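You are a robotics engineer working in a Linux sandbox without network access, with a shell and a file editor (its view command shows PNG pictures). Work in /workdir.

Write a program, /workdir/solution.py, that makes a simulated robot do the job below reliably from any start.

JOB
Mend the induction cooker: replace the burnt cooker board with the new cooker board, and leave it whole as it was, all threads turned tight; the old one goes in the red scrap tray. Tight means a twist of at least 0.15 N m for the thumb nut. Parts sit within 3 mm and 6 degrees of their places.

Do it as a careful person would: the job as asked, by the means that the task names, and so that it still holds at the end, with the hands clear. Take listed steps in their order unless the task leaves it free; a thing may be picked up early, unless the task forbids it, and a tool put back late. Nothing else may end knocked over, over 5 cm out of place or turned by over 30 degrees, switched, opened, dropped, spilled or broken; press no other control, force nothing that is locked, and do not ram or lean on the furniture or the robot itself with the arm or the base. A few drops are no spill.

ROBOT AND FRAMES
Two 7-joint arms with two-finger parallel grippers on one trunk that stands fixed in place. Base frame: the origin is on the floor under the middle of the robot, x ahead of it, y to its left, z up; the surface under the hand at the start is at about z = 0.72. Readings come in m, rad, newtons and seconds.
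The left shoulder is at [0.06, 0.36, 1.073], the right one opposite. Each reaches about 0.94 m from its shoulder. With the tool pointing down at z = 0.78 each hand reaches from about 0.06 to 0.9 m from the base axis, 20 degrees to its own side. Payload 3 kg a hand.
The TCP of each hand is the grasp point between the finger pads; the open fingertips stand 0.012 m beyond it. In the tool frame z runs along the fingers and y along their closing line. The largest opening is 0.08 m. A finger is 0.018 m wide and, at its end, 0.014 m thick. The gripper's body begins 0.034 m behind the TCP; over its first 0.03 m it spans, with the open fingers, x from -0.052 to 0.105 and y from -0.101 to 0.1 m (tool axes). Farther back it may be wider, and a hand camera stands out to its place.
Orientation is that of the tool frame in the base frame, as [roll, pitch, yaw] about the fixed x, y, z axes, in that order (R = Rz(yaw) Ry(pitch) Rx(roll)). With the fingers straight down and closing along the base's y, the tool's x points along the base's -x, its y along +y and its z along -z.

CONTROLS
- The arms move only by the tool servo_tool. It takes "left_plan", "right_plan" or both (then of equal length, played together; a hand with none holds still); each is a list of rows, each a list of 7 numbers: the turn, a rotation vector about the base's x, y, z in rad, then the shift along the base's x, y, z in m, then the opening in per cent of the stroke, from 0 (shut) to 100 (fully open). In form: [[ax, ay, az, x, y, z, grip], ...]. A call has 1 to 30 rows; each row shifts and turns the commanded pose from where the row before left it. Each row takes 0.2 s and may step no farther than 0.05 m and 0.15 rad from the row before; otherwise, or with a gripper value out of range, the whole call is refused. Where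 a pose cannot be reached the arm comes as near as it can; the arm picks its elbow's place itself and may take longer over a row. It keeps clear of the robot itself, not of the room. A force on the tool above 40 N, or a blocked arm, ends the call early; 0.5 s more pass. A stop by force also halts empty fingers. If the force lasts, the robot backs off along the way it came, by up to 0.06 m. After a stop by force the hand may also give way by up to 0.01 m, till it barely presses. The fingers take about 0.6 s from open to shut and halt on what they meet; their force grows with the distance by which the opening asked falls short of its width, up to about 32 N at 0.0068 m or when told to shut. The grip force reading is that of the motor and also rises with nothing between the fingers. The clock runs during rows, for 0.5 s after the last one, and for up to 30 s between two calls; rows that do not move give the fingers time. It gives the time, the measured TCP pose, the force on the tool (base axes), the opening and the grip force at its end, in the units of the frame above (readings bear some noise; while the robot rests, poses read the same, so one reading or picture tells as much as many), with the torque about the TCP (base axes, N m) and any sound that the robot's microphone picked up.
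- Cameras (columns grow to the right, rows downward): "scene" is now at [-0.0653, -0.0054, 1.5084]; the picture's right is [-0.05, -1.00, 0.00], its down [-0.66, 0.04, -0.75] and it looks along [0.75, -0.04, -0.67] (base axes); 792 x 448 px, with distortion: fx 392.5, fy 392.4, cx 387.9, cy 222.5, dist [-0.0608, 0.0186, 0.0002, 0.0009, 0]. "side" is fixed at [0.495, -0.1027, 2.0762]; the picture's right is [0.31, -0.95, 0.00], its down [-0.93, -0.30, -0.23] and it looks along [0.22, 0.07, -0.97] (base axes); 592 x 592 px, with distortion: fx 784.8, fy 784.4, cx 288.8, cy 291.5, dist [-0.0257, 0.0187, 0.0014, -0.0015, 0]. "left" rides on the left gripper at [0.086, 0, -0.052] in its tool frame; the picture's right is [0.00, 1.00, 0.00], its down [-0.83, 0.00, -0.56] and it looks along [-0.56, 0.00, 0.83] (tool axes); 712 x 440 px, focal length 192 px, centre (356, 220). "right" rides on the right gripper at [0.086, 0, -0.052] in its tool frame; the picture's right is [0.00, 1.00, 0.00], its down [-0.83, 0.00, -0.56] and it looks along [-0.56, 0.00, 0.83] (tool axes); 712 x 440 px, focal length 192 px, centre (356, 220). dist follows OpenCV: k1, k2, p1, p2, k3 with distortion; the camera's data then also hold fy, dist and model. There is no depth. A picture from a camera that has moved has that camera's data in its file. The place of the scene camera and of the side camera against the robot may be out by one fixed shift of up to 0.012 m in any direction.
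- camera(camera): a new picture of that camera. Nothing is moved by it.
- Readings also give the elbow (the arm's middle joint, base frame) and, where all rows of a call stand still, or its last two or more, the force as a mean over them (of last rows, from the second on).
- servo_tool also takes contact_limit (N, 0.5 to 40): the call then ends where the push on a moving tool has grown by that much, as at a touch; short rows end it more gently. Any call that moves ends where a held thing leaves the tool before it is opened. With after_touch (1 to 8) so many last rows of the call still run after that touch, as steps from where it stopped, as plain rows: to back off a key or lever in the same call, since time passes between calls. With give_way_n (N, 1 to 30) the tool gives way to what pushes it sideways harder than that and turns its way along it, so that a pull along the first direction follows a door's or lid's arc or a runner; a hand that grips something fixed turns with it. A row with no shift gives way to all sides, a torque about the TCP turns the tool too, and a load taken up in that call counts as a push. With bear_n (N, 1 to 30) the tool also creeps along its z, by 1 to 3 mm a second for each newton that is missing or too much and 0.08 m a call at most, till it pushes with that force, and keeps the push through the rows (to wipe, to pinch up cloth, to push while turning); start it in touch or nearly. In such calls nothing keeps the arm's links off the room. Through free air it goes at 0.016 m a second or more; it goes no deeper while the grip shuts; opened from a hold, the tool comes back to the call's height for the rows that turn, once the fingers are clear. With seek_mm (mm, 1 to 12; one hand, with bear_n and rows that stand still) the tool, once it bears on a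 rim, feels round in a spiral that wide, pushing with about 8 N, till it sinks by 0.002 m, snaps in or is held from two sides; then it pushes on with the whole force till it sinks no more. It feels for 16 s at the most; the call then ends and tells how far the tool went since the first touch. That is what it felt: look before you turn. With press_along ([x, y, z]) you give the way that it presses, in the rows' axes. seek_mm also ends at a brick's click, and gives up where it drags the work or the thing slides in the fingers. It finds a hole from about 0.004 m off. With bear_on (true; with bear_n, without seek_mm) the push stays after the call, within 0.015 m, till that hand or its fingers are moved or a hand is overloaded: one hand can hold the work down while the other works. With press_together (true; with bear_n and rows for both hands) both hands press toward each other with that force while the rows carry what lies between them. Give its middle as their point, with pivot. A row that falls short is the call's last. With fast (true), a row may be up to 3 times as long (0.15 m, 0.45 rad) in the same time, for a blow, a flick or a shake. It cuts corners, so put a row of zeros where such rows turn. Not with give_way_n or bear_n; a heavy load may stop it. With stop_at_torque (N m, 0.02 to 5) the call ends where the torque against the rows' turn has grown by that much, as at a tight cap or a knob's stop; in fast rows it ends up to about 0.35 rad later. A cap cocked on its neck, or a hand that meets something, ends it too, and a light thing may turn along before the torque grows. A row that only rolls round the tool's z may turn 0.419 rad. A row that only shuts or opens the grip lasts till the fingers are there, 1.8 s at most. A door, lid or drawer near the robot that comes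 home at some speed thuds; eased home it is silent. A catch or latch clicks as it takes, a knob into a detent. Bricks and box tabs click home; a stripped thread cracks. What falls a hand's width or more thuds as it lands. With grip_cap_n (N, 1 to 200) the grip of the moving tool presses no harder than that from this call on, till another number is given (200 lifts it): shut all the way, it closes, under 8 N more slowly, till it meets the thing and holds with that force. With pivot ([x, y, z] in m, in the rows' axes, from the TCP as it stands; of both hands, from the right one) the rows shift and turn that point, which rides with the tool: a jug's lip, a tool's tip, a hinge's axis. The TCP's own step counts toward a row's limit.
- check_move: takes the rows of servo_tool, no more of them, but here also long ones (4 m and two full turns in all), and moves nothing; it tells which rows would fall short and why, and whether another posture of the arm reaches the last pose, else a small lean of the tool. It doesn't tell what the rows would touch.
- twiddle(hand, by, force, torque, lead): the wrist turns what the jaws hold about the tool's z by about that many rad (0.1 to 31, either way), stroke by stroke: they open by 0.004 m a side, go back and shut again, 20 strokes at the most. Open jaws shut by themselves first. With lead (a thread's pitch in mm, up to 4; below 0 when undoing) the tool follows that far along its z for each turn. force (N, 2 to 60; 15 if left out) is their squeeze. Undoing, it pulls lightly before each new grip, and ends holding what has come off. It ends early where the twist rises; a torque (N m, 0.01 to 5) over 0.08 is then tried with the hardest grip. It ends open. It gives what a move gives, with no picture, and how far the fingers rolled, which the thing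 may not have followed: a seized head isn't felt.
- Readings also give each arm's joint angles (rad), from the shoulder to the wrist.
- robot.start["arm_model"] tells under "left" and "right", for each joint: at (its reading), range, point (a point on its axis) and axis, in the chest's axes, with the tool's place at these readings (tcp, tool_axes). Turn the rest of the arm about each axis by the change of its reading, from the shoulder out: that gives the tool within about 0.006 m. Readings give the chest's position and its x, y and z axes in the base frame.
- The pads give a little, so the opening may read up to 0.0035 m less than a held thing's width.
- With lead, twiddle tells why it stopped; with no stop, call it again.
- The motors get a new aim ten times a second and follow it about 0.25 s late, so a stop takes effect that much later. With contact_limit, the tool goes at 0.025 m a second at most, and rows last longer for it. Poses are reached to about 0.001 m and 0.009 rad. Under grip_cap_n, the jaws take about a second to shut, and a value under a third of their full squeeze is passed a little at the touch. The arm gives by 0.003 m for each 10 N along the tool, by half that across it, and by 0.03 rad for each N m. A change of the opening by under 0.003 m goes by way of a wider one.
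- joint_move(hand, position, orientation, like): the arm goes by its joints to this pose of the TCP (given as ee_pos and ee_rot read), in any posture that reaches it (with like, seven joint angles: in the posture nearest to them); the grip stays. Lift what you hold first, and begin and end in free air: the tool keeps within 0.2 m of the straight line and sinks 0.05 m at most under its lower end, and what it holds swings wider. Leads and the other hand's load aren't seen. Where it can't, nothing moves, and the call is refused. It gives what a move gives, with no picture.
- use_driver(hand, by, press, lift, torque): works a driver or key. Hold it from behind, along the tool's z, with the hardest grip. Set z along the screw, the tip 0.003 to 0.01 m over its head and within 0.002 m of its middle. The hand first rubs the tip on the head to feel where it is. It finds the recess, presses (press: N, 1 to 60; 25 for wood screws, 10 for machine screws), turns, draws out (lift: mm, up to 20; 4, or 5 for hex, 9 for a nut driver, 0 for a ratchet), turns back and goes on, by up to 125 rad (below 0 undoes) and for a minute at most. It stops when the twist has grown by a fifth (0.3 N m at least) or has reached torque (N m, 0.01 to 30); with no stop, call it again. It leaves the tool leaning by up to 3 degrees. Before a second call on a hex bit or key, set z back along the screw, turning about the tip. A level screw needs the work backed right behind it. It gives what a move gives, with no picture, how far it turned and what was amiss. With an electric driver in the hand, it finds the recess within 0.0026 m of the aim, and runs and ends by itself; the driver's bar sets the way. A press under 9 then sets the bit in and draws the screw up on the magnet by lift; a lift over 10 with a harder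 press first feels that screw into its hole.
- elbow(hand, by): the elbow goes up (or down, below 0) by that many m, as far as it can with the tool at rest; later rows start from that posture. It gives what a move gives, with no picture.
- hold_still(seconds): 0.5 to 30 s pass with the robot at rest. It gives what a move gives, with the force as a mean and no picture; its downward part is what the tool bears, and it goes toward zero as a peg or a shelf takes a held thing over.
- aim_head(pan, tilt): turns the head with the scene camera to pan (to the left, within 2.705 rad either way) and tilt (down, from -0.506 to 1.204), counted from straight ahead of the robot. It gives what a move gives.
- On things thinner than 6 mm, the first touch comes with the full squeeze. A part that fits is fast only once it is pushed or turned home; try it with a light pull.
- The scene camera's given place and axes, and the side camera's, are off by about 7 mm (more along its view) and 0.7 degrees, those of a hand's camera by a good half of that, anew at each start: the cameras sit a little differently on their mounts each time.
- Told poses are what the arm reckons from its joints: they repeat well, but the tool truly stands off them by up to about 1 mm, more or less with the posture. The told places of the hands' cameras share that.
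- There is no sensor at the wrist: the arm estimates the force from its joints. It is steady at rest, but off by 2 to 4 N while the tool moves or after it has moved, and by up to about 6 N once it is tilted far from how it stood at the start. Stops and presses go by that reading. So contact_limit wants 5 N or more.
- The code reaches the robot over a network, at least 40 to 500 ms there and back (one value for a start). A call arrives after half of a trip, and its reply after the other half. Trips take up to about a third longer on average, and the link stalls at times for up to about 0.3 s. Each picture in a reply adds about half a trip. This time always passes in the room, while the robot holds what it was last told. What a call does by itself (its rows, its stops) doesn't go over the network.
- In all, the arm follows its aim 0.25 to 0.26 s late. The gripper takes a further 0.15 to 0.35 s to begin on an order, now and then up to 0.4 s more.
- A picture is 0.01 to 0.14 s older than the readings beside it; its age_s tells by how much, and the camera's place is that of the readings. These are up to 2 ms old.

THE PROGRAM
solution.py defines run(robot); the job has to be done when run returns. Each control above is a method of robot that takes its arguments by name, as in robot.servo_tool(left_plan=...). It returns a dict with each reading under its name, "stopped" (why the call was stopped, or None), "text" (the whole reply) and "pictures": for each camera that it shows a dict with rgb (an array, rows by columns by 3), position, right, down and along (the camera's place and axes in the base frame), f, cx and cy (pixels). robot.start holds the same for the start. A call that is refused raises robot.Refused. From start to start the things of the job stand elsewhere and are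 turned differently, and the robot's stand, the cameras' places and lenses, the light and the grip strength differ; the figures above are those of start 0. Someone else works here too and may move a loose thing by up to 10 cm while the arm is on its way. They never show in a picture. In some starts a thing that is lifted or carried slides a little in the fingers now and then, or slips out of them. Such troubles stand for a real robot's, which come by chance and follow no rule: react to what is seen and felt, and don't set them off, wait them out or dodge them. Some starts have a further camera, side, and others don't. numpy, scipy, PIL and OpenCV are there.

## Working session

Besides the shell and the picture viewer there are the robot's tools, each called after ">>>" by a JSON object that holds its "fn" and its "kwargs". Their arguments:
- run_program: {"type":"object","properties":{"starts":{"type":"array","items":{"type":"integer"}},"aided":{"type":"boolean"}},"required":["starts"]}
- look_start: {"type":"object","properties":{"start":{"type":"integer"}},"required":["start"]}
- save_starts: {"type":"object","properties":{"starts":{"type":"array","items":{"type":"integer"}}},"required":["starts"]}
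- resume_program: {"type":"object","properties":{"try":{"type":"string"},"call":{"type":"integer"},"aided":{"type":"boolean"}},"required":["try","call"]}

Start 0 reads:
t: 0.0
left_ee_pos: [0.5629, 0.2354, 1.0375]
left_ee_rot: [-3.141, 0.0, -3.142]
left_force: [0.0, 0.0, 0.0]
left_ft_torque: [0.0, 0.0, 0.0]
left_gripper_width: 0.08
left_finger_force: 0.0
left_joint angles: [0.108, -0.051, 0.134, 2.22, 0.009, 0.972, 0.237]
left_elbow: [0.1241, 0.342, 1.3929]
right_ee_pos: [0.5994, -0.2786, 1.0142]
right_ee_rot: [3.141, 0.0, 3.141]
right_force: [0.0, 0.0, 0.0]
right_ft_torque: [0.0, 0.0, 0.0]
right_gripper_width: 0.08
right_finger_force: 0.0
right_joint angles: [0.091, 0.056, 0.059, 2.154, -0.003, 0.932, 0.154]
right_elbow: [0.1592, -0.3458, 1.3839]
chest position: [-0.0001, -0.0, 1.0729]
chest axes: [[1.0, 0.0, 0.0], [0.0, 1.0, 0.0], [0.0, 0.0, 1.0]]
head pan, tilt: [-0.054, 0.728]
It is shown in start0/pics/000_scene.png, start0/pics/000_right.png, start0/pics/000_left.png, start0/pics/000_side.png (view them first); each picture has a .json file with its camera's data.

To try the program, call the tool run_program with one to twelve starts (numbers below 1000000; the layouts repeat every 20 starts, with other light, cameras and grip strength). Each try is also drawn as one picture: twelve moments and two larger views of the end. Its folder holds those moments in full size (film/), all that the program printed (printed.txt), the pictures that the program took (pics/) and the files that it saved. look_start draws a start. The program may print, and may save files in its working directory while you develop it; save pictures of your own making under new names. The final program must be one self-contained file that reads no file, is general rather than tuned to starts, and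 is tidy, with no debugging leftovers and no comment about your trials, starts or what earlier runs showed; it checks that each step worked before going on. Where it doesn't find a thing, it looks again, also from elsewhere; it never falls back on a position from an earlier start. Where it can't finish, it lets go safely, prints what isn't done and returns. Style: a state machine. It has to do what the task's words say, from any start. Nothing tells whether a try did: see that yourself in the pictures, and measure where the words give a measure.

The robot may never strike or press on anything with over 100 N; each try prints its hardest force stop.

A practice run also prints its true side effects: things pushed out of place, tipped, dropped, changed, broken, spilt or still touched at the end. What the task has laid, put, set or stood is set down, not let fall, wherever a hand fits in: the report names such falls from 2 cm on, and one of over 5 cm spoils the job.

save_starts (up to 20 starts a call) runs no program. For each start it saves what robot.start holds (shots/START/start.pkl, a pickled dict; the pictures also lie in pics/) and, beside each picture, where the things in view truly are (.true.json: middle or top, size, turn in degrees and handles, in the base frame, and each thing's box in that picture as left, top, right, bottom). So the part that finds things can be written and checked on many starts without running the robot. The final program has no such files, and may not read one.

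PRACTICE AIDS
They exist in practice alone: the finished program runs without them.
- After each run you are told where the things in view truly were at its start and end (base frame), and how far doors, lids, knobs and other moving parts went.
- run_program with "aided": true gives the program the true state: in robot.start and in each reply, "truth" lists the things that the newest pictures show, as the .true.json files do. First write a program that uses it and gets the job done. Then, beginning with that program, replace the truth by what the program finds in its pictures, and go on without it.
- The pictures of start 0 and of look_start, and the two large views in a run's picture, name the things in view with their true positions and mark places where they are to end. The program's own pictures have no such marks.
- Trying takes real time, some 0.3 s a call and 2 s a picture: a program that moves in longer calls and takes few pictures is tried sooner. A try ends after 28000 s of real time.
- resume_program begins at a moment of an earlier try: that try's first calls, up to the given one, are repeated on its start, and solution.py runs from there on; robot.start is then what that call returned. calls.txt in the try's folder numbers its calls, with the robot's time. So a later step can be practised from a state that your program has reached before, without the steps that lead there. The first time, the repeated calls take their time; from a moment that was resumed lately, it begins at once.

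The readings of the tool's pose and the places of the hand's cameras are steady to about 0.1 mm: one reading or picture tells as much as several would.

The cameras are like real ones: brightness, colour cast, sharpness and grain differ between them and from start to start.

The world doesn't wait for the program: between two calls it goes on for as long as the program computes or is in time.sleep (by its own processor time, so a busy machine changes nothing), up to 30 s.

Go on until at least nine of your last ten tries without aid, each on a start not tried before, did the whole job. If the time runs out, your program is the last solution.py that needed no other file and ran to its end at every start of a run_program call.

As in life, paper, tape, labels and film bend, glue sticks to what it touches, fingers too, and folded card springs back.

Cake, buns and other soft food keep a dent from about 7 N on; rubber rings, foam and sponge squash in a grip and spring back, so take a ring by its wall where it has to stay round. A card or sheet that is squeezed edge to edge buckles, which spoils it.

```bash
cd /workdir; ls -laR . | head -60; cat start0/pics/*.json; nproc; python3 --version
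```

```text
.:
total 16
drwxr-xr-x  4 agent agent 4096 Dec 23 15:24 .
drwxr-xr-x 22 root  root  4096 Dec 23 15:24 ..
drwxr-xr-x  2 agent agent 4096 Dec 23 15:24 pics
drwxr-xr-x  3 agent agent 4096 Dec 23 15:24 start0

./pics:
total 8
drwxr-xr-x 2 agent agent 4096 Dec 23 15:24 .
drwxr-xr-x 4 agent agent 4096 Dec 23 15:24 ..

./start0:
total 12
drwxr-xr-x 3 agent agent 4096 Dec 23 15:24 .
drwxr-xr-x 4 agent agent 4096 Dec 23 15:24 ..
drwxr-xr-x 2 agent agent 4096 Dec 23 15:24 pics

./start0/pics:
total 1892
drwxr-xr-x 2 agent agent   4096 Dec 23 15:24 .
drwxr-xr-x 3 agent agent   4096 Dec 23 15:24 ..
-rw-r--r-- 1 agent agent    195 Jan  1  1970 000_left.json
-rw-r--r-- 1 agent agent 491334 Jan  1  1970 000_left.png
-rw-r--r-- 1 agent agent    198 Jan  1  1970 000_right.json
-rw-r--r-- 1 agent agent 389906 Jan  1  1970 000_right.png
-rw-r--r-- 1 agent agent    278 Jan  1  1970 000_scene.json
-rw-r--r-- 1 agent agent 472966 Jan  1  1970 000_scene.png
-rw-r--r-- 1 agent agent    275 Jan  1  1970 000_side.json
-rw-r--r-- 1 agent agent 552379 Jan  1  1970 000_side.png
{"position": [0.4763, 0.2358, 1.089], "right": [0.001, 1.0, -0.0007], "down": [0.8269, -0.0005, 0.5623], "along": [0.5623, -0.0012, -0.8269], "f": 191.6, "cx": 356.0, "cy": 220.0, "age_s": 0.046}{"position": [0.5123, -0.2788, 1.0662], "right": [0.0022, 1.0, -0.0006], "down": [0.8269, -0.0015, 0.5624], "along": [0.5624, -0.0017, -0.8269], "f": 191.6, "cx": 356.0, "cy": 220.0, "age_s": 0.049}{"position": [-0.0653, -0.0054, 1.5084], "right": [-0.0543, -0.9985, 0.0], "down": [-0.6644, 0.0361, -0.7465], "along": [0.7454, -0.0406, -0.6654], "f": 392.5, "cx": 387.9, "cy": 222.5, "fy": 392.4, "dist": [-0.0608, 0.0186, 0.0002, 0.0009, 0], "model": "radial", "age_s": 0.02}{"position": [0.495, -0.1027, 2.0762], "right": [0.3052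, -0.9523, 0.0], "down": [-0.9266, -0.297, -0.2306], "along": [0.2196, 0.0704, -0.973], "f": 784.8, "cx": 288.8, "cy": 291.5, "fy": 784.4, "dist": [-0.0257, 0.0187, 0.0014, -0.0015, 0], "model": "radial", "age_s": 0.041}2
Python 3.13.15
```

View /workdir/start0/pics/000_scene.png

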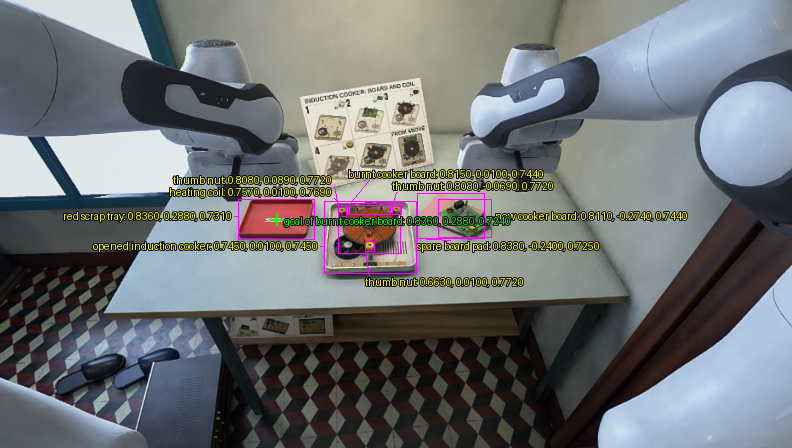

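View /workdir/start0/pics/000_right.png

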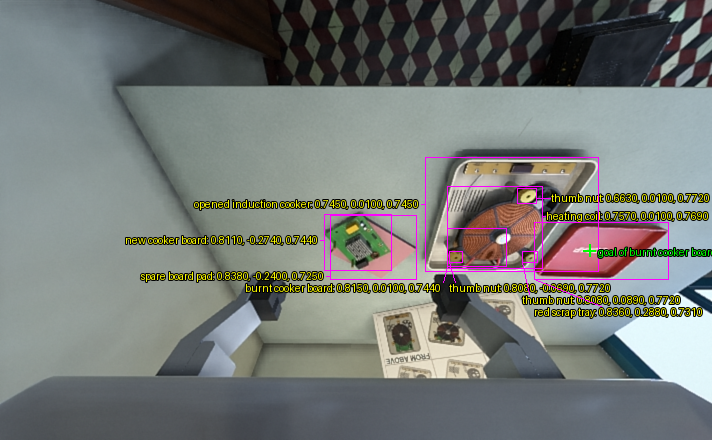

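View /workdir/start0/pics/000_left.png

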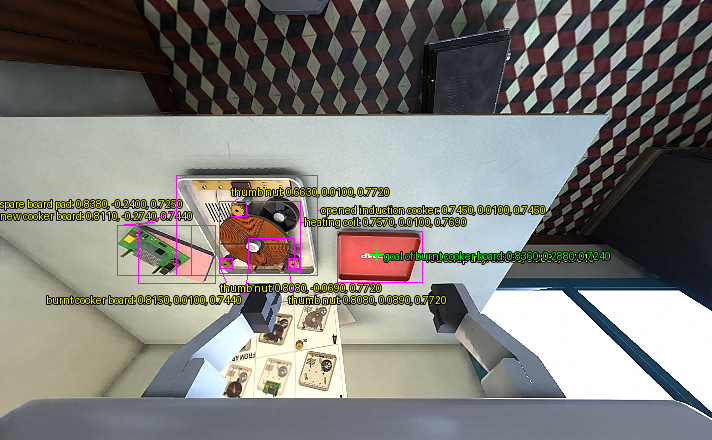

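View /workdir/start0/pics/000_side.png

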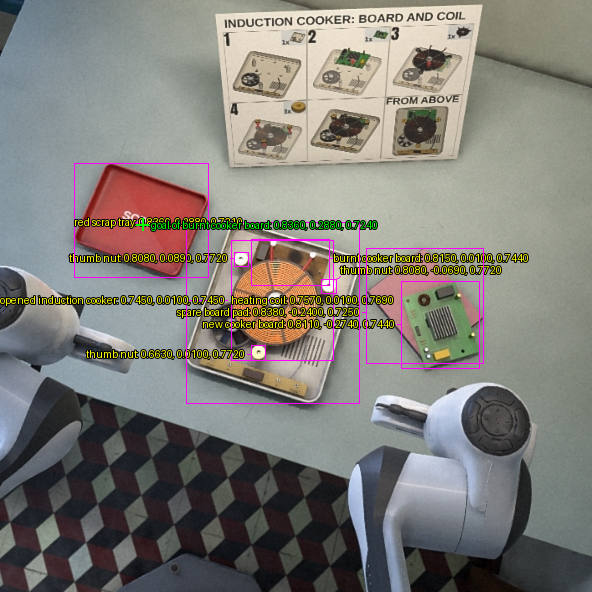

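>>> {"fn": "save_starts", "kwargs": {"starts": [0,1,2,3,4,5,6,7,8,9,10,11,12,13,14,15,16,17,18,19]}}

```text
shots/0: start.pkl, pics/000_scene.true.json, pics/000_right.true.json, pics/000_left.true.json, pics/000_side.true.json
shots/1: start.pkl, pics/000_scene.true.json, pics/000_right.true.json, pics/000_left.true.json, pics/000_side.true.json
shots/2: start.pkl, pics/000_scene.true.json, pics/000_right.true.json, pics/000_left.true.json, pics/000_side.true.json
shots/3: start.pkl, pics/000_scene.true.json, pics/000_right.true.json, pics/000_left.true.json, pics/000_side.true.json
shots/4: start.pkl, pics/000_scene.true.json, pics/000_right.true.json, pics/000_left.true.json, pics/000_side.true.json
shots/5: start.pkl, pics/000_scene.true.json, pics/000_right.true.json, pics/000_left.true.json, pics/000_side.true.json
shots/6: start.pkl, pics/000_scene.true.json, pics/000_right.true.json, pics/000_left.true.json, pics/000_side.true.json
shots/7: start.pkl, pics/000_scene.true.json, pics/000_right.true.json, pics/000_left.true.json, pics/000_side.true.json
shots/8: start.pkl, pics/000_scene.true.json, pics/000_right.true.json, pics/000_left.true.json, pics/000_side.true.json
shots/9: start.pkl, pics/000_scene.true.json, pics/000_right.true.json, pics/000_left.true.json, pics/000_side.true.json
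shots/10: start.pkl, pics/000_scene.true.json, pics/000_right.true.json, pics/000_left.true.json, pics/000_side.true.json
shots/11: start.pkl, pics/000_scene.true.json, pics/000_right.true.json, pics/000_left.true.json, pics/000_side.true.json
shots/12: start.pkl, pics/000_scene.true.json, pics/000_right.true.json, pics/000_left.true.json, pics/000_side.true.json
shots/13: start.pkl, pics/000_scene.true.json, pics/000_right.true.json, pics/000_left.true.json, pics/000_side.true.json
shots/14: start.pkl, pics/000_scene.true.json, pics/000_right.true.json, pics/000_left.true.json, pics/000_side.true.json
shots/15: start.pkl, pics/000_scene.true.json, pics/000_right.true.json, pics/000_left.true.json, pics/000_side.true.json
shots/16: start.pkl, pics/000_scene.true.json, pics/000_right.true.json, pics/000_left.true.json, pics/000_side.true.json
shots/17: start.pkl, pics/000_scene.true.json, pics/000_right.true.json, pics/000_left.true.json, pics/000_side.true.json
shots/18: start.pkl, pics/000_scene.true.json, pics/000_right.true.json, pics/000_left.true.json, pics/000_side.true.json
shots/19: start.pkl, pics/000_scene.true.json, pics/000_right.true.json, pics/000_left.true.json, pics/000_side.true.json
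```

```bash
cd /workdir; ls shots/0/pics; cat shots/0/pics/000_side.true.json; echo; python3 -c "
import pickle
s=pickle.load(open('shots/0/start.pkl','rb'))
for k,v in s.items():
    if k!='pictures': print(k,':',v)
for k,v in s['pictures'].items():
    print(k,{a:(b if a!='rgb' else b.shape) for a,b in v.items()})
"
```

```text
000_left.json
000_left.png
000_left.true.json
000_right.json
000_right.png
000_right.true.json
000_scene.json
000_scene.png
000_scene.true.json
000_side.json
000_side.png
000_side.true.json
{"time_s": 0.0, "things": [{"name": "new cooker board", "centre": [0.811, -0.274, 0.744], "size": [0.13, 0.1, 0.028], "yaw": -146.0, "tilt": 0, "foot_top_z": [0.73, 0.758], "box": [401, 281, 479, 368]}, {"name": "heating coil", "centre": [0.757, 0.01, 0.769], "size": [0.18, 0.209, 0.021], "yaw": -90.0, "tilt": 0, "foot_top_z": [0.758, 0.779], "box": [231, 240, 333, 360]}, {"name": "thumb nut", "centre": [0.808, -0.069, 0.772], "size": [0.022, 0.021, 0.014], "yaw": -90.0, "tilt": 0, "foot_top_z": [0.764, 0.779], "box": [321, 279, 336, 293]}, {"name": "thumb nut", "centre": [0.808, 0.089, 0.772], "size": [0.022, 0.021, 0.014], "yaw": -90.0, "tilt": 0, "foot_top_z": [0.764, 0.779], "box": [234, 252, 248, 266]}, {"name": "thumb nut", "centre": [0.663, 0.01, 0.772], "size": [0.022, 0.021, 0.014], "yaw": -90.0, "tilt": 0, "foot_top_z": [0.764, 0.779], "box": [251, 345, 265, 360]}, {"name": "burnt cooker board", "centre": [0.815, 0.01, 0.744], "size": [0.13, 0.1, 0.028], "yaw": -90.0, "tilt": 0, "foot_top_z": [0.73, 0.758], "box": [251, 239, 329, 285]}, {"name": "scrap", "top": [0.836, 0.288, 0.724], "size": [0.194, 0.154], "yaw": -92.0}, {"name": "spare board pad", "centre": [0.838, -0.24, 0.725], "size": [0.164, 0.134, 0.01], "yaw": -125.0, "tilt": 0, "foot_top_z":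 [0.72, 0.73], "box": [366, 248, 483, 363]}, {"name": "opened induction cooker", "centre": [0.745, 0.01, 0.745], "size": [0.24, 0.27, 0.051], "yaw": -90.0, "tilt": 0, "foot_top_z": [0.72, 0.771], "box": [186, 222, 359, 403]}, {"name": "red scrap tray", "centre": [0.836, 0.288, 0.731], "size": [0.2, 0.16, 0.022], "yaw": -92.0, "tilt": 0, "foot_top_z": [0.72, 0.742], "box": [74, 163, 208, 277]}]}
stopped : None
text : t: 0.0
left_ee_pos: [0.5629, 0.2354, 1.0375]
left_ee_rot: [-3.141, 0.0, -3.142]
left_force: [0.0, 0.0, 0.0]
left_ft_torque: [0.0, 0.0, 0.0]
left_gripper_width: 0.08
left_finger_force: 0.0
left_joint angles: [0.108, -0.051, 0.134, 2.22, 0.009, 0.972, 0.237]
left_elbow: [0.1241, 0.342, 1.3929]
right_ee_pos: [0.5994, -0.2786, 1.0142]
right_ee_rot: [3.141, 0.0, 3.141]
right_force: [0.0, 0.0, 0.0]
right_ft_torque: [0.0, 0.0, 0.0]
right_gripper_width: 0.08
right_finger_force: 0.0
right_joint angles: [0.091, 0.056, 0.059, 2.154, -0.003, 0.932, 0.154]
right_elbow: [0.1592, -0.3458, 1.3839]
chest position: [-0.0001, -0.0, 1.0729]
chest axes: [[1.0, 0.0, 0.0], [0.0, 1.0, 0.0], [0.0, 0.0, 1.0]]
head pan, tilt: [-0.054, 0.728]
t : 0.0
left_ee_pos : [0.5629, 0.2354, 1.0375]
left_ee_rot : [-3.141, 0.0, -3.142]
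left_force : [0.0, 0.0, 0.0]
left_ft_torque : [0.0, 0.0, 0.0]
left_gripper_width : 0.08
left_finger_force : 0.0
left_joint angles : [0.108, -0.051, 0.134, 2.22, 0.009, 0.972, 0.237]
left_elbow : [0.1241, 0.342, 1.3929]
right_ee_pos : [0.5994, -0.2786, 1.0142]
right_ee_rot : [3.141, 0.0, 3.141]
right_force : [0.0, 0.0, 0.0]
right_ft_torque : [0.0, 0.0, 0.0]
right_gripper_width : 0.08
right_finger_force : 0.0
right_joint angles : [0.091, 0.056, 0.059, 2.154, -0.003, 0.932, 0.154]
right_elbow : [0.1592, -0.3458, 1.3839]
chest position : [-0.0001, -0.0, 1.0729]
chest axes : [[1.0, 0.0, 0.0], [0.0, 1.0, 0.0], [0.0, 0.0, 1.0]]
head pan, tilt : [-0.054, 0.728]
arm_model : {'left': {'at': [0.10786, -0.05061, 0.13352, 2.21954, 0.0089, 0.97232, 0.23667], 'range': [[-2.86234, 2.86234], [-1.72788, 1.72788], [-2.86234, 2.86234], [0.10472, 3.03687], [-2.86234, 2.86234], [-0.57596, 3.12414], [-3.64774, 2.07694]], 'point': [[0.06, 0.36, 0.0], [0.06, 0.36, 0.0], [0.0441, 0.3617, 0.3156], [0.1241, 0.342, 0.3197], [0.4775, 0.2561, 0.1715], [0.4775, 0.2561, 0.1715], [0.563, 0.2354, 0.0645]], 'axis': [[0.0, 0.0, -1.0], [0.1076, 0.9942, 0.0], [0.0503, -0.0054, -0.9987], [0.2389, 0.971, 0.0067], [-0.8031, 0.1937, 0.5635], [0.234, 0.9722, -0.0006], [0.0004, 0.0006, 1.0]], 'slides': [False, False, False, False, False, False, False], 'tcp': [0.563, 0.2354, -0.0355], 'tool_axes': [[-1.0, -0.0004, 0.0004], [-0.0004, 1.0, -0.0006], [-0.0004, -0.0006, -1.0]]}, 'right': {'at': [0.09093, 0.0562, 0.05952, 2.15304, -0.00419, 0.9327, 0.15324], 'range': [[-2.86234, 2.86234], [-1.72788, 1.72788], [-2.86234, 2.86234], [0.10472, 3.03687], [-2.86234, 2.86234], [-0.57596, 3.12414], [-3.64774, 2.07694]], 'point': [[0.06, -0.36, 0.0], [0.06, -0.36, 0.0], [0.0777, -0.3584, 0.3155], [0.1591, -0.346, 0.3109], [0.5125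, -0.2919, 0.1483], [0.5125, -0.2919, 0.1483], [0.5995, -0.2785, 0.0412]], 'axis': [[0.0, 0.0, 1.0], [-0.0907, 0.9959, 0.0], [0.056, 0.0051, 0.9984], [-0.1498, 0.9887, 0.0033], [0.7937, 0.1223, -0.5959], [-0.1523, 0.9883, -0.0001], [-0.0003, -0.0001, -1.0]], 'slides': [False, False, False, False, False, False, False], 'tcp': [0.5995, -0.2786, -0.0588], 'tool_axes': [[-1.0, 0.0004, 0.0003], [0.0004, 1.0, -0.0001], [-0.0003, -0.0001, -1.0]]}}
scene {'position': array([-0.0653, -0.0054,  1.5084]), 'right': array([-0.0543, -0.9985,  0.    ]), 'down': array([-0.6644,  0.0361, -0.7465]), 'along': array([ 0.7454, -0.0406, -0.6654]), 'f': 392.5, 'cx': 387.9, 'cy': 222.5, 'fy': 392.4, 'dist': array([-0.0608,  0.0186,  0.0002,  0.0009,  0.    ]), 'model': 'radial', 'age_s': 0.02, 'rgb': (448, 792, 3)}
right {'position': array([ 0.5123, -0.2788,  1.0662]), 'right': array([ 2.2e-03,  1.0e+00, -6.0e-04]), 'down': array([ 0.8269, -0.0015,  0.5624]), 'along': array([ 0.5624, -0.0017, -0.8269]), 'f': 191.6, 'cx': 356.0, 'cy': 220.0, 'age_s': 0.049, 'rgb': (440, 712, 3)}
left {'position': array([0.4763, 0.2358, 1.089 ]), 'right': array([ 1.e-03,  1.e+00, -7.e-04]), 'down': array([ 8.269e-01, -5.000e-04,  5.623e-01]), 'along': array([ 0.5623, -0.0012, -0.8269]), 'f': 191.6, 'cx': 356.0, 'cy': 220.0, 'age_s': 0.046, 'rgb': (440, 712, 3)}
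side {'position': array([ 0.495 , -0.1027,  2.0762]), 'right': array([ 0.3052, -0.9523,  0.    ]), 'down': array([-0.9266, -0.297 , -0.2306]), 'along': array([ 0.2196,  0.0704, -0.973 ]), 'f': 784.8, 'cx': 288.8, 'cy': 291.5, 'fy': 784.4, 'dist': array([-0.0257,  0.0187,  0.0014, -0.0015,  0.    ]), 'model': 'radial', 'age_s': 0.041, 'rgb': (592, 592, 3)}
```

View /workdir/shots/0/pics/000_side.png

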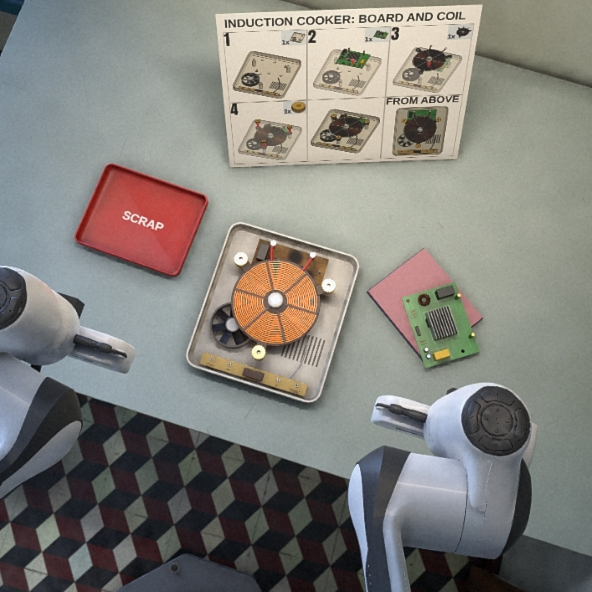

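```bash
cd /workdir; python3 -c "
import json,glob,pickle
for i in range(20):
    th={}
    for f in sorted(glob.glob(f'shots/{i}/pics/*.true.json')):
        for t in json.load(open(f))['things']:
            k=(t['name'],tuple(t.get('centre',t.get('top'))))
            th[k]=t
    s=pickle.load(open(f'shots/{i}/start.pkl','rb'))
    print('---',i,list(s['pictures'].keys()),s['left_ee_pos'],s['right_ee_pos'],s['chest position'],s['head pan, tilt'])
    for k in sorted(th):
        t=th[k]
        print('   ',k[0],k[1],t['size'],t['yaw'],t.get('foot_top_z'))
"
```

```text
--- 0 ['scene', 'right', 'left', 'side'] [0.5629, 0.2354, 1.0375] [0.5994, -0.2786, 1.0142] [-0.0001, -0.0, 1.0729] [-0.054, 0.728]
    burnt cooker board (0.815, 0.01, 0.744) [0.13, 0.1, 0.028] -90.0 [0.73, 0.758]
    heating coil (0.757, 0.01, 0.769) [0.18, 0.209, 0.021] -90.0 [0.758, 0.779]
    new cooker board (0.811, -0.274, 0.744) [0.13, 0.1, 0.028] -146.0 [0.73, 0.758]
    opened induction cooker (0.745, 0.01, 0.745) [0.24, 0.27, 0.051] -90.0 [0.72, 0.771]
    red scrap tray (0.836, 0.288, 0.731) [0.2, 0.16, 0.022] -92.0 [0.72, 0.742]
    scrap (0.836, 0.288, 0.724) [0.194, 0.154] -92.0 None
    spare board pad (0.838, -0.24, 0.725) [0.164, 0.134, 0.01] -125.0 [0.72, 0.73]
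    thumb nut (0.663, 0.01, 0.772) [0.022, 0.021, 0.014] -90.0 [0.764, 0.779]
    thumb nut (0.808, -0.069, 0.772) [0.022, 0.021, 0.014] -90.0 [0.764, 0.779]
    thumb nut (0.808, 0.089, 0.772) [0.022, 0.021, 0.014] -90.0 [0.764, 0.779]
--- 1 ['scene', 'right', 'left', 'side'] [0.5036, 0.2161, 0.9854] [0.5741, -0.1831, 1.0702] [0.0, 0.0, 1.073] [0.04, 0.768]
    burnt cooker board (0.815, 0.01, 0.744) [0.13, 0.1, 0.028] -90.0 [0.73, 0.758]
    heating coil (0.757, 0.01, 0.769) [0.18, 0.209, 0.021] -90.0 [0.758, 0.779]
    new cooker board (0.671, -0.246, 0.741) [0.13, 0.1, 0.028] -165.0 [0.72, 0.761]
    opened induction cooker (0.745, 0.01, 0.745) [0.24, 0.27, 0.051] -90.0 [0.72, 0.771]
    red scrap tray (0.814, 0.326, 0.731) [0.2, 0.16, 0.022] -59.0 [0.72, 0.742]
    scrap (0.814, 0.326, 0.724) [0.194, 0.154] -59.0 None
    spare board pad (0.771, -0.232, 0.725) [0.164, 0.134, 0.01] -88.0 [0.72, 0.73]
    thumb nut (0.663, 0.01, 0.772) [0.022, 0.021, 0.014] -90.0 [0.764, 0.779]
    thumb nut (0.808, -0.069, 0.772) [0.022, 0.021, 0.014] -90.0 [0.764, 0.779]
    thumb nut (0.808, 0.089, 0.772) [0.022, 0.021, 0.014] -90.0 [0.764, 0.779]
--- 2 ['scene', 'right', 'left', 'side'] [0.5067, 0.1989, 1.0449] [0.6131, -0.2864, 0.9659] [-0.0, -0.0001, 1.0728] [-0.019, 0.745]
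    burnt cooker board (0.815, 0.01, 0.744) [0.13, 0.1, 0.028] -90.0 [0.73, 0.758]
    heating coil (0.757, 0.01, 0.769) [0.18, 0.209, 0.021] -90.0 [0.758, 0.779]
    new cooker board (0.727, -0.207, 0.744) [0.13, 0.1, 0.028] 62.0 [0.73, 0.758]
    opened induction cooker (0.745, 0.01, 0.745) [0.24, 0.27, 0.051] -90.0 [0.72, 0.771]
    scrap (0.832, 0.306, 0.724) [0.194, 0.154] -113.0 None
    spare board pad (0.783, -0.253, 0.725) [0.164, 0.134, 0.01] -92.0 [0.72, 0.73]
    thumb nut (0.663, 0.01, 0.772) [0.022, 0.021, 0.014] -90.0 [0.764, 0.779]
    thumb nut (0.808, -0.069, 0.772) [0.022, 0.021, 0.014] -90.0 [0.764, 0.779]
    thumb nut (0.808, 0.089, 0.772) [0.022, 0.021, 0.014] -90.0 [0.764, 0.779]
--- 3 ['scene', 'right', 'left', 'side'] [0.6297, 0.2517, 1.0666] [0.6182, -0.2214, 0.9874] [0.0001, -0.0, 1.073] [0.072, 0.745]
    burnt cooker board (0.815, 0.01, 0.744) [0.13, 0.1, 0.028] -90.0 [0.73, 0.758]
    heating coil (0.757, 0.01, 0.769) [0.18, 0.209, 0.021] -90.0 [0.758, 0.779]
    new cooker board (0.741, -0.214, 0.744) [0.13, 0.1, 0.028] 75.0 [0.73, 0.758]
    opened induction cooker (0.745, 0.01, 0.745) [0.24, 0.27, 0.051] -90.0 [0.72, 0.771]
    red scrap tray (0.779, 0.312, 0.731) [0.2, 0.16, 0.022] -84.0 [0.72, 0.742]
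    scrap (0.779, 0.312, 0.724) [0.194, 0.154] -84.0 None
    spare board pad (0.798, -0.228, 0.725) [0.164, 0.134, 0.01] -72.0 [0.72, 0.73]
    thumb nut (0.663, 0.01, 0.772) [0.022, 0.021, 0.014] -90.0 [0.764, 0.779]
    thumb nut (0.808, -0.069, 0.772) [0.022, 0.021, 0.014] -90.0 [0.764, 0.779]
    thumb nut (0.808, 0.089, 0.772) [0.022, 0.021, 0.014] -90.0 [0.764, 0.779]
--- 4 ['scene', 'right', 'left', 'side'] [0.5544, 0.2761, 1.0239] [0.5186, -0.2107, 0.9887] [0.0003, 0.0002, 1.073] [0.047, 0.754]
    burnt cooker board (0.815, 0.01, 0.744) [0.13, 0.1, 0.028] -90.0 [0.73, 0.758]
    heating coil (0.757, 0.01, 0.769) [0.18, 0.209, 0.021] -90.0 [0.758, 0.779]
    new cooker board (0.816, -0.296, 0.744) [0.13, 0.1, 0.028] 33.0 [0.73, 0.758]
    opened induction cooker (0.745, 0.01, 0.745) [0.24, 0.27, 0.051] -90.0 [0.72, 0.771]
    red scrap tray (0.803, 0.277, 0.731) [0.2, 0.16, 0.022] -101.0 [0.72, 0.742]
    scrap (0.803, 0.277, 0.724) [0.194, 0.154] -101.0 None
    spare board pad (0.789, -0.257, 0.725) [0.164, 0.134, 0.01] -108.0 [0.72, 0.73]
    thumb nut (0.663, 0.01, 0.772) [0.022, 0.021, 0.014] -90.0 [0.764, 0.779]
    thumb nut (0.808, -0.069, 0.772) [0.022, 0.021, 0.014] -90.0 [0.764, 0.779]
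    thumb nut (0.808, 0.089, 0.772) [0.022, 0.021, 0.014] -90.0 [0.764, 0.779]
--- 5 ['scene', 'right', 'left', 'side'] [0.4946, 0.242, 1.0455] [0.5797, -0.281, 1.0356] [0.0001, 0.0, 1.0729] [0.089, 0.752]
    burnt cooker board (0.815, 0.01, 0.744) [0.13, 0.1, 0.028] -90.0 [0.73, 0.758]
    heating coil (0.757, 0.01, 0.769) [0.18, 0.209, 0.021] -90.0 [0.758, 0.779]
    new cooker board (0.827, -0.288, 0.744) [0.13, 0.1, 0.028] 67.0 [0.73, 0.758]
    scrap (0.822, 0.246, 0.724) [0.194, 0.154] -89.0 None
    spare board pad (0.862, -0.239, 0.725) [0.164, 0.134, 0.01] -102.0 [0.72, 0.73]
    thumb nut (0.663, 0.01, 0.772) [0.022, 0.021, 0.014] -90.0 [0.764, 0.779]
    thumb nut (0.808, -0.069, 0.772) [0.022, 0.021, 0.014] -90.0 [0.764, 0.779]
    thumb nut (0.808, 0.089, 0.772) [0.022, 0.021, 0.014] -90.0 [0.764, 0.779]
--- 6 ['scene', 'right', 'left', 'side'] [0.5726, 0.3261, 0.9965] [0.4743, -0.2226, 0.9852] [-0.0, -0.0002, 1.0729] [-0.045, 0.731]
    burnt cooker board (0.815, 0.01, 0.744) [0.13, 0.1, 0.028] -90.0 [0.73, 0.758]
    heating coil (0.757, 0.01, 0.769) [0.18, 0.209, 0.021] -90.0 [0.758, 0.779]
    new cooker board (0.704, -0.253, 0.741) [0.13, 0.1, 0.028] -94.0 [0.72, 0.762]
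    opened induction cooker (0.745, 0.01, 0.745) [0.24, 0.27, 0.051] -90.0 [0.72, 0.771]
    red scrap tray (0.811, 0.334, 0.731) [0.2, 0.16, 0.022] -81.0 [0.72, 0.742]
    scrap (0.811, 0.334, 0.724) [0.194, 0.154] -81.0 None
    spare board pad (0.798, -0.245, 0.725) [0.164, 0.134, 0.01] -82.0 [0.72, 0.73]
    thumb nut (0.663, 0.01, 0.772) [0.022, 0.021, 0.014] -90.0 [0.764, 0.779]
    thumb nut (0.808, -0.069, 0.772) [0.022, 0.021, 0.014] -90.0 [0.764, 0.779]
    thumb nut (0.808, 0.089, 0.772) [0.022, 0.021, 0.014] -90.0 [0.764, 0.779]
--- 7 ['scene', 'right', 'left', 'side'] [0.4824, 0.189, 1.0489] [0.516, -0.3198, 1.0404] [-0.0, 0.0, 1.073] [0.056, 0.75]
    burnt cooker board (0.815, -0.09, 0.744) [0.13, 0.1, 0.028] -90.0 [0.73, 0.758]
    heating coil (0.757, -0.09, 0.769) [0.18, 0.209, 0.021] -90.0 [0.758, 0.779]
    new cooker board (0.798, -0.409, 0.743) [0.13, 0.1, 0.028] 52.0 [0.72, 0.767]
    opened induction cooker (0.745, -0.09, 0.745) [0.24, 0.27, 0.051] -90.0 [0.72, 0.771]
    red scrap tray (0.764, 0.21, 0.731) [0.2, 0.16, 0.022] -55.0 [0.72, 0.742]
    scrap (0.764, 0.21, 0.724) [0.194, 0.154] -55.0 None
    thumb nut (0.663, -0.09, 0.772) [0.022, 0.021, 0.014] -90.0 [0.764, 0.779]
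    thumb nut (0.808, -0.169, 0.772) [0.022, 0.021, 0.014] -90.0 [0.764, 0.779]
    thumb nut (0.808, -0.011, 0.772) [0.022, 0.021, 0.014] -90.0 [0.764, 0.779]
--- 8 ['scene', 'right', 'left', 'side'] [0.5445, 0.2714, 1.0096] [0.5737, -0.1747, 0.993] [0.0002, -0.0, 1.0731] [0.124, 0.824]
    burnt cooker board (0.815, 0.01, 0.744) [0.13, 0.1, 0.028] -90.0 [0.73, 0.758]
    heating coil (0.757, 0.01, 0.769) [0.18, 0.209, 0.021] -90.0 [0.758, 0.779]
    new cooker board (0.662, -0.243, 0.741) [0.13, 0.1, 0.028] -141.0 [0.72, 0.762]
    opened induction cooker (0.745, 0.01, 0.745) [0.24, 0.27, 0.051] -90.0 [0.72, 0.771]
    red scrap tray (0.779, 0.332, 0.731) [0.2, 0.16, 0.022] -105.0 [0.72, 0.742]
    scrap (0.779, 0.332, 0.724) [0.194, 0.154] -105.0 None
    spare board pad (0.763, -0.232, 0.725) [0.164, 0.134, 0.01] -105.0 [0.72, 0.73]
    thumb nut (0.663, 0.01, 0.772) [0.022, 0.021, 0.014] -90.0 [0.764, 0.779]
    thumb nut (0.808, -0.069, 0.772) [0.022, 0.021, 0.014] -90.0 [0.764, 0.779]
    thumb nut (0.808, 0.089, 0.772) [0.022, 0.021, 0.014] -90.0 [0.764, 0.779]
--- 9 ['scene', 'right', 'left', 'side'] [0.4884, 0.2407, 1.0037] [0.5903, -0.3133, 0.9841] [0.0, 0.0, 1.0731] [0.035, 0.747]
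    burnt cooker board (0.815, 0.01, 0.744) [0.13, 0.1, 0.028] -90.0 [0.73, 0.758]
    heating coil (0.757, 0.01, 0.769) [0.18, 0.209, 0.021] -90.0 [0.758, 0.779]
    new cooker board (0.798, -0.339, 0.744) [0.13, 0.1, 0.028] -71.0 [0.73, 0.758]
    opened induction cooker (0.745, 0.01, 0.745) [0.24, 0.27, 0.051] -90.0 [0.72, 0.771]
    red scrap tray (0.794, 0.282, 0.731) [0.2, 0.16, 0.022] -113.0 [0.72, 0.742]
    scrap (0.794, 0.282, 0.724) [0.194, 0.154] -113.0 None
    spare board pad (0.792, -0.256, 0.725) [0.164, 0.134, 0.01] -113.0 [0.72, 0.73]
    thumb nut (0.663, 0.01, 0.772) [0.022, 0.021, 0.014] -90.0 [0.764, 0.779]
    thumb nut (0.808, -0.069, 0.772) [0.022, 0.021, 0.014] -90.0 [0.764, 0.779]
    thumb nut (0.808, 0.089, 0.772) [0.022, 0.021, 0.014] -90.0 [0.764, 0.779]
--- 10 ['scene', 'right', 'left', 'side'] [0.5869, 0.2862, 0.9935] [0.6621, -0.2269, 1.0216] [0.0001, 0.0001, 1.0731] [-0.04, 0.78]
    burnt cooker board (0.815, 0.01, 0.744) [0.13, 0.1, 0.028] -90.0 [0.73, 0.758]
    heating coil (0.757, 0.01, 0.769) [0.18, 0.209, 0.021] -90.0 [0.758, 0.779]
    new cooker board (0.803, -0.297, 0.744) [0.13, 0.1, 0.028] 90.0 [0.73, 0.758]
    opened induction cooker (0.745, 0.01, 0.745) [0.24, 0.27, 0.051] -90.0 [0.72, 0.771]
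    red scrap tray (0.808, 0.285, 0.731) [0.2, 0.16, 0.022] -57.0 [0.72, 0.742]
    scrap (0.808, 0.285, 0.724) [0.194, 0.154] -57.0 None
    spare board pad (0.785, -0.233, 0.725) [0.164, 0.134, 0.01] -70.0 [0.72, 0.73]
    thumb nut (0.663, 0.01, 0.772) [0.022, 0.021, 0.014] -90.0 [0.764, 0.779]
    thumb nut (0.808, -0.069, 0.772) [0.022, 0.021, 0.014] -90.0 [0.764, 0.779]
    thumb nut (0.808, 0.089, 0.772) [0.022, 0.021, 0.014] -90.0 [0.764, 0.779]
--- 11 ['scene', 'right', 'left', 'side'] [0.497, 0.1722, 1.0458] [0.5362, -0.2253, 1.0677] [0.0001, -0.0001, 1.0732] [0.052, 0.728]
    burnt cooker board (0.815, 0.01, 0.744) [0.13, 0.1, 0.028] -90.0 [0.73, 0.758]
    heating coil (0.757, 0.01, 0.769) [0.18, 0.209, 0.021] -90.0 [0.758, 0.779]
    new cooker board (0.822, -0.251, 0.744) [0.13, 0.1, 0.028] 142.0 [0.73, 0.758]
    opened induction cooker (0.745, 0.01, 0.745) [0.24, 0.27, 0.051] -90.0 [0.72, 0.771]
    red scrap tray (0.782, 0.306, 0.731) [0.2, 0.16, 0.022] -113.0 [0.72, 0.742]
    scrap (0.782, 0.306, 0.724) [0.194, 0.154] -113.0 None
    thumb nut (0.663, 0.01, 0.772) [0.022, 0.021, 0.014] -90.0 [0.764, 0.779]
    thumb nut (0.808, -0.069, 0.772) [0.022, 0.021, 0.014] -90.0 [0.764, 0.779]
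    thumb nut (0.808, 0.089, 0.772) [0.022, 0.021, 0.014] -90.0 [0.764, 0.779]
--- 12 ['scene', 'right', 'left', 'side'] [0.5852, 0.3273, 1.0147] [0.5912, -0.2452, 0.9616] [0.0001, -0.0001, 1.0731] [0.103, 0.731]
    burnt cooker board (0.815, 0.01, 0.744) [0.13, 0.1, 0.028] -90.0 [0.73, 0.758]
    heating coil (0.757, 0.01, 0.769) [0.18, 0.209, 0.021] -90.0 [0.758, 0.779]
    new cooker board (0.843, -0.235, 0.744) [0.13, 0.1, 0.028] 178.0 [0.73, 0.758]
    opened induction cooker (0.745, 0.01, 0.745) [0.24, 0.27, 0.051] -90.0 [0.72, 0.771]
    red scrap tray (0.816, 0.292, 0.731) [0.2, 0.16, 0.022] -106.0 [0.72, 0.742]
    scrap (0.816, 0.292, 0.724) [0.194, 0.154] -106.0 None
    spare board pad (0.861, -0.247, 0.725) [0.164, 0.134, 0.01] -82.0 [0.72, 0.73]
    thumb nut (0.663, 0.01, 0.772) [0.022, 0.021, 0.014] -90.0 [0.764, 0.779]
    thumb nut (0.808, -0.069, 0.772) [0.022, 0.021, 0.014] -90.0 [0.764, 0.779]
    thumb nut (0.808, 0.089, 0.772) [0.022, 0.021, 0.014] -90.0 [0.764, 0.779]
--- 13 ['scene', 'right', 'left', 'side'] [0.478, 0.2141, 1.0681] [0.5637, -0.2476, 1.0321] [-0.0001, -0.0001, 1.0731] [-0.031, 0.733]
    burnt cooker board (0.815, 0.01, 0.744) [0.13, 0.1, 0.028] -90.0 [0.73, 0.758]
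    heating coil (0.757, 0.01, 0.769) [0.18, 0.209, 0.021] -90.0 [0.758, 0.779]
    new cooker board (0.741, -0.287, 0.744) [0.13, 0.1, 0.028] 51.0 [0.73, 0.758]
    opened induction cooker (0.745, 0.01, 0.745) [0.24, 0.27, 0.051] -90.0 [0.72, 0.771]
    scrap (0.777, 0.264, 0.724) [0.194, 0.154] -97.0 None
    spare board pad (0.801, -0.244, 0.725) [0.164, 0.134, 0.01] -87.0 [0.72, 0.73]
    thumb nut (0.663, 0.01, 0.772) [0.022, 0.021, 0.014] -90.0 [0.764, 0.779]
    thumb nut (0.808, -0.069, 0.772) [0.022, 0.021, 0.014] -90.0 [0.764, 0.779]
    thumb nut (0.808, 0.089, 0.772) [0.022, 0.021, 0.014] -90.0 [0.764, 0.779]
--- 14 ['scene', 'right', 'left', 'side'] [0.578, 0.3047, 0.9817] [0.5233, -0.1646, 1.0368] [0.0001, 0.0002, 1.0733] [0.049, 0.742]
    burnt cooker board (0.815, 0.01, 0.744) [0.13, 0.1, 0.028] -90.0 [0.73, 0.758]
    heating coil (0.757, 0.01, 0.769) [0.18, 0.209, 0.021] -90.0 [0.758, 0.779]
    new cooker board (0.841, -0.205, 0.744) [0.13, 0.1, 0.028] -178.0 [0.73, 0.758]
    opened induction cooker (0.745, 0.01, 0.745) [0.24, 0.27, 0.051] -90.0 [0.72, 0.771]
    red scrap tray (0.842, 0.311, 0.731) [0.2, 0.16, 0.022] -60.0 [0.72, 0.742]
    scrap (0.842, 0.311, 0.724) [0.194, 0.154] -60.0 None
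    spare board pad (0.777, -0.226, 0.725) [0.164, 0.134, 0.01] -101.0 [0.72, 0.73]
    thumb nut (0.663, 0.01, 0.772) [0.022, 0.021, 0.014] -90.0 [0.764, 0.779]
    thumb nut (0.808, -0.069, 0.772) [0.022, 0.021, 0.014] -90.0 [0.764, 0.779]
    thumb nut (0.808, 0.089, 0.772) [0.022, 0.021, 0.014] -90.0 [0.764, 0.779]
--- 15 ['scene', 'right', 'left', 'side'] [0.5673, 0.2307, 0.9957] [0.595, -0.2332, 1.0006] [-0.0, 0.0001, 1.0729] [-0.084, 0.757]
    burnt cooker board (0.815, 0.01, 0.744) [0.13, 0.1, 0.028] -90.0 [0.73, 0.758]
    heating coil (0.757, 0.01, 0.769) [0.18, 0.209, 0.021] -90.0 [0.758, 0.779]
    new cooker board (0.839, -0.23, 0.744) [0.13, 0.1, 0.028] 76.0 [0.73, 0.758]
    opened induction cooker (0.745, 0.01, 0.745) [0.24, 0.27, 0.051] -90.0 [0.72, 0.771]
    red scrap tray (0.849, 0.287, 0.731) [0.2, 0.16, 0.022] -100.0 [0.72, 0.742]
    scrap (0.849, 0.287, 0.724) [0.194, 0.154] -100.0 None
    spare board pad (0.866, -0.243, 0.725) [0.164, 0.134, 0.01] -100.0 [0.72, 0.73]
    thumb nut (0.663, 0.01, 0.772) [0.022, 0.021, 0.014] -90.0 [0.764, 0.779]
    thumb nut (0.808, -0.069, 0.772) [0.022, 0.021, 0.014] -90.0 [0.764, 0.779]
    thumb nut (0.808, 0.089, 0.772) [0.022, 0.021, 0.014] -90.0 [0.764, 0.779]
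--- 16 ['scene', 'right', 'left', 'side'] [0.6071, 0.287, 0.9691] [0.5778, -0.1756, 1.0189] [-0.0002, -0.0001, 1.073] [0.009, 0.742]
    burnt cooker board (0.815, 0.01, 0.744) [0.13, 0.1, 0.028] -90.0 [0.73, 0.758]
    heating coil (0.757, 0.01, 0.769) [0.18, 0.209, 0.021] -90.0 [0.758, 0.779]
    new cooker board (0.724, -0.247, 0.743) [0.13, 0.1, 0.028] 15.0 [0.72, 0.765]
    opened induction cooker (0.745, 0.01, 0.745) [0.24, 0.27, 0.051] -90.0 [0.72, 0.771]
    red scrap tray (0.777, 0.325, 0.731) [0.2, 0.16, 0.022] -85.0 [0.72, 0.742]
    scrap (0.777, 0.325, 0.724) [0.194, 0.154] -85.0 None
    spare board pad (0.817, -0.24, 0.725) [0.164, 0.134, 0.01] -120.0 [0.72, 0.73]
    thumb nut (0.663, 0.01, 0.772) [0.022, 0.021, 0.014] -90.0 [0.764, 0.779]
    thumb nut (0.808, -0.069, 0.772) [0.022, 0.021, 0.014] -90.0 [0.764, 0.779]
    thumb nut (0.808, 0.089, 0.772) [0.022, 0.021, 0.014] -90.0 [0.764, 0.779]
--- 17 ['scene', 'right', 'left', 'side'] [0.4733, 0.255, 0.9989] [0.5301, -0.2753, 1.0606] [-0.0001, 0.0, 1.0731] [-0.007, 0.733]
    burnt cooker board (0.815, 0.01, 0.744) [0.13, 0.1, 0.028] -90.0 [0.73, 0.758]
    heating coil (0.757, 0.01, 0.769) [0.18, 0.209, 0.021] -90.0 [0.758, 0.779]
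    new cooker board (0.756, -0.291, 0.744) [0.13, 0.1, 0.028] -4.0 [0.73, 0.758]
    opened induction cooker (0.745, 0.01, 0.745) [0.24, 0.27, 0.051] -90.0 [0.72, 0.771]
    red scrap tray (0.808, 0.322, 0.731) [0.2, 0.16, 0.022] -84.0 [0.72, 0.742]
    scrap (0.808, 0.322, 0.724) [0.194, 0.154] -84.0 None
    spare board pad (0.818, -0.234, 0.725) [0.164, 0.134, 0.01] -95.0 [0.72, 0.73]
    thumb nut (0.663, 0.01, 0.772) [0.022, 0.021, 0.014] -90.0 [0.764, 0.779]
    thumb nut (0.808, -0.069, 0.772) [0.022, 0.021, 0.014] -90.0 [0.764, 0.779]
    thumb nut (0.808, 0.089, 0.772) [0.022, 0.021, 0.014] -90.0 [0.764, 0.779]
--- 18 ['scene', 'right', 'left', 'side'] [0.6034, 0.2322, 0.9627] [0.6503, -0.2544, 1.0045] [0.0001, -0.0001, 1.073] [0.325, 0.691]
    burnt cooker board (0.815, 0.01, 0.744) [0.13, 0.1, 0.028] -90.0 [0.73, 0.758]
    heating coil (0.757, 0.01, 0.769) [0.18, 0.209, 0.021] -90.0 [0.758, 0.779]
    new cooker board (0.798, -0.226, 0.744) [0.13, 0.1, 0.028] 95.0 [0.73, 0.758]
    opened induction cooker (0.745, 0.01, 0.745) [0.24, 0.27, 0.051] -90.0 [0.72, 0.771]
    red scrap tray (0.763, 0.312, 0.731) [0.2, 0.16, 0.022] -86.0 [0.72, 0.742]
    scrap (0.763, 0.312, 0.724) [0.194, 0.154] -86.0 None
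    spare board pad (0.829, -0.222, 0.725) [0.164, 0.134, 0.01] -96.0 [0.72, 0.73]
    thumb nut (0.663, 0.01, 0.772) [0.022, 0.021, 0.014] -90.0 [0.764, 0.779]
    thumb nut (0.808, -0.069, 0.772) [0.022, 0.021, 0.014] -90.0 [0.764, 0.779]
    thumb nut (0.808, 0.089, 0.772) [0.022, 0.021, 0.014] -90.0 [0.764, 0.779]
--- 19 ['scene', 'right', 'left', 'side'] [0.5633, 0.265, 1.0324] [0.6366, -0.1865, 1.0258] [0.0002, -0.0001, 1.073] [-0.003, 0.761]
    burnt cooker board (0.815, 0.01, 0.744) [0.13, 0.1, 0.028] -90.0 [0.73, 0.758]
    heating coil (0.757, 0.01, 0.769) [0.18, 0.209, 0.021] -90.0 [0.758, 0.779]
    new cooker board (0.685, -0.194, 0.741) [0.13, 0.1, 0.028] 86.0 [0.72, 0.762]
    opened induction cooker (0.745, 0.01, 0.745) [0.24, 0.27, 0.051] -90.0 [0.72, 0.771]
    red scrap tray (0.797, 0.314, 0.731) [0.2, 0.16, 0.022] -100.0 [0.72, 0.742]
    scrap (0.797, 0.314, 0.724) [0.194, 0.154] -100.0 None
    spare board pad (0.769, -0.229, 0.725) [0.164, 0.134, 0.01] -92.0 [0.72, 0.73]
    thumb nut (0.663, 0.01, 0.772) [0.022, 0.021, 0.014] -90.0 [0.764, 0.779]
    thumb nut (0.808, -0.069, 0.772) [0.022, 0.021, 0.014] -90.0 [0.764, 0.779]
    thumb nut (0.808, 0.089, 0.772) [0.022, 0.021, 0.014] -90.0 [0.764, 0.779]
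```

```bash
cd /workdir; mkdir -p dev; python3 -c "
from PIL import Image
import os
for cam,(w,h) in (('scene',(792,448)),):
  for part in range(2):
    M=Image.new('RGB',(4*480,3*300))
    for j in range(10):
        i=part*10+j
        im=Image.open(f'shots/{i}/pics/000_{cam}.png').crop((156,60,636,360))
        M.paste(im,((j%4)*480,(j//4)*300))
    M.save(f'dev/m_{cam}{part}.png')
"
```

```text
(no output)
```

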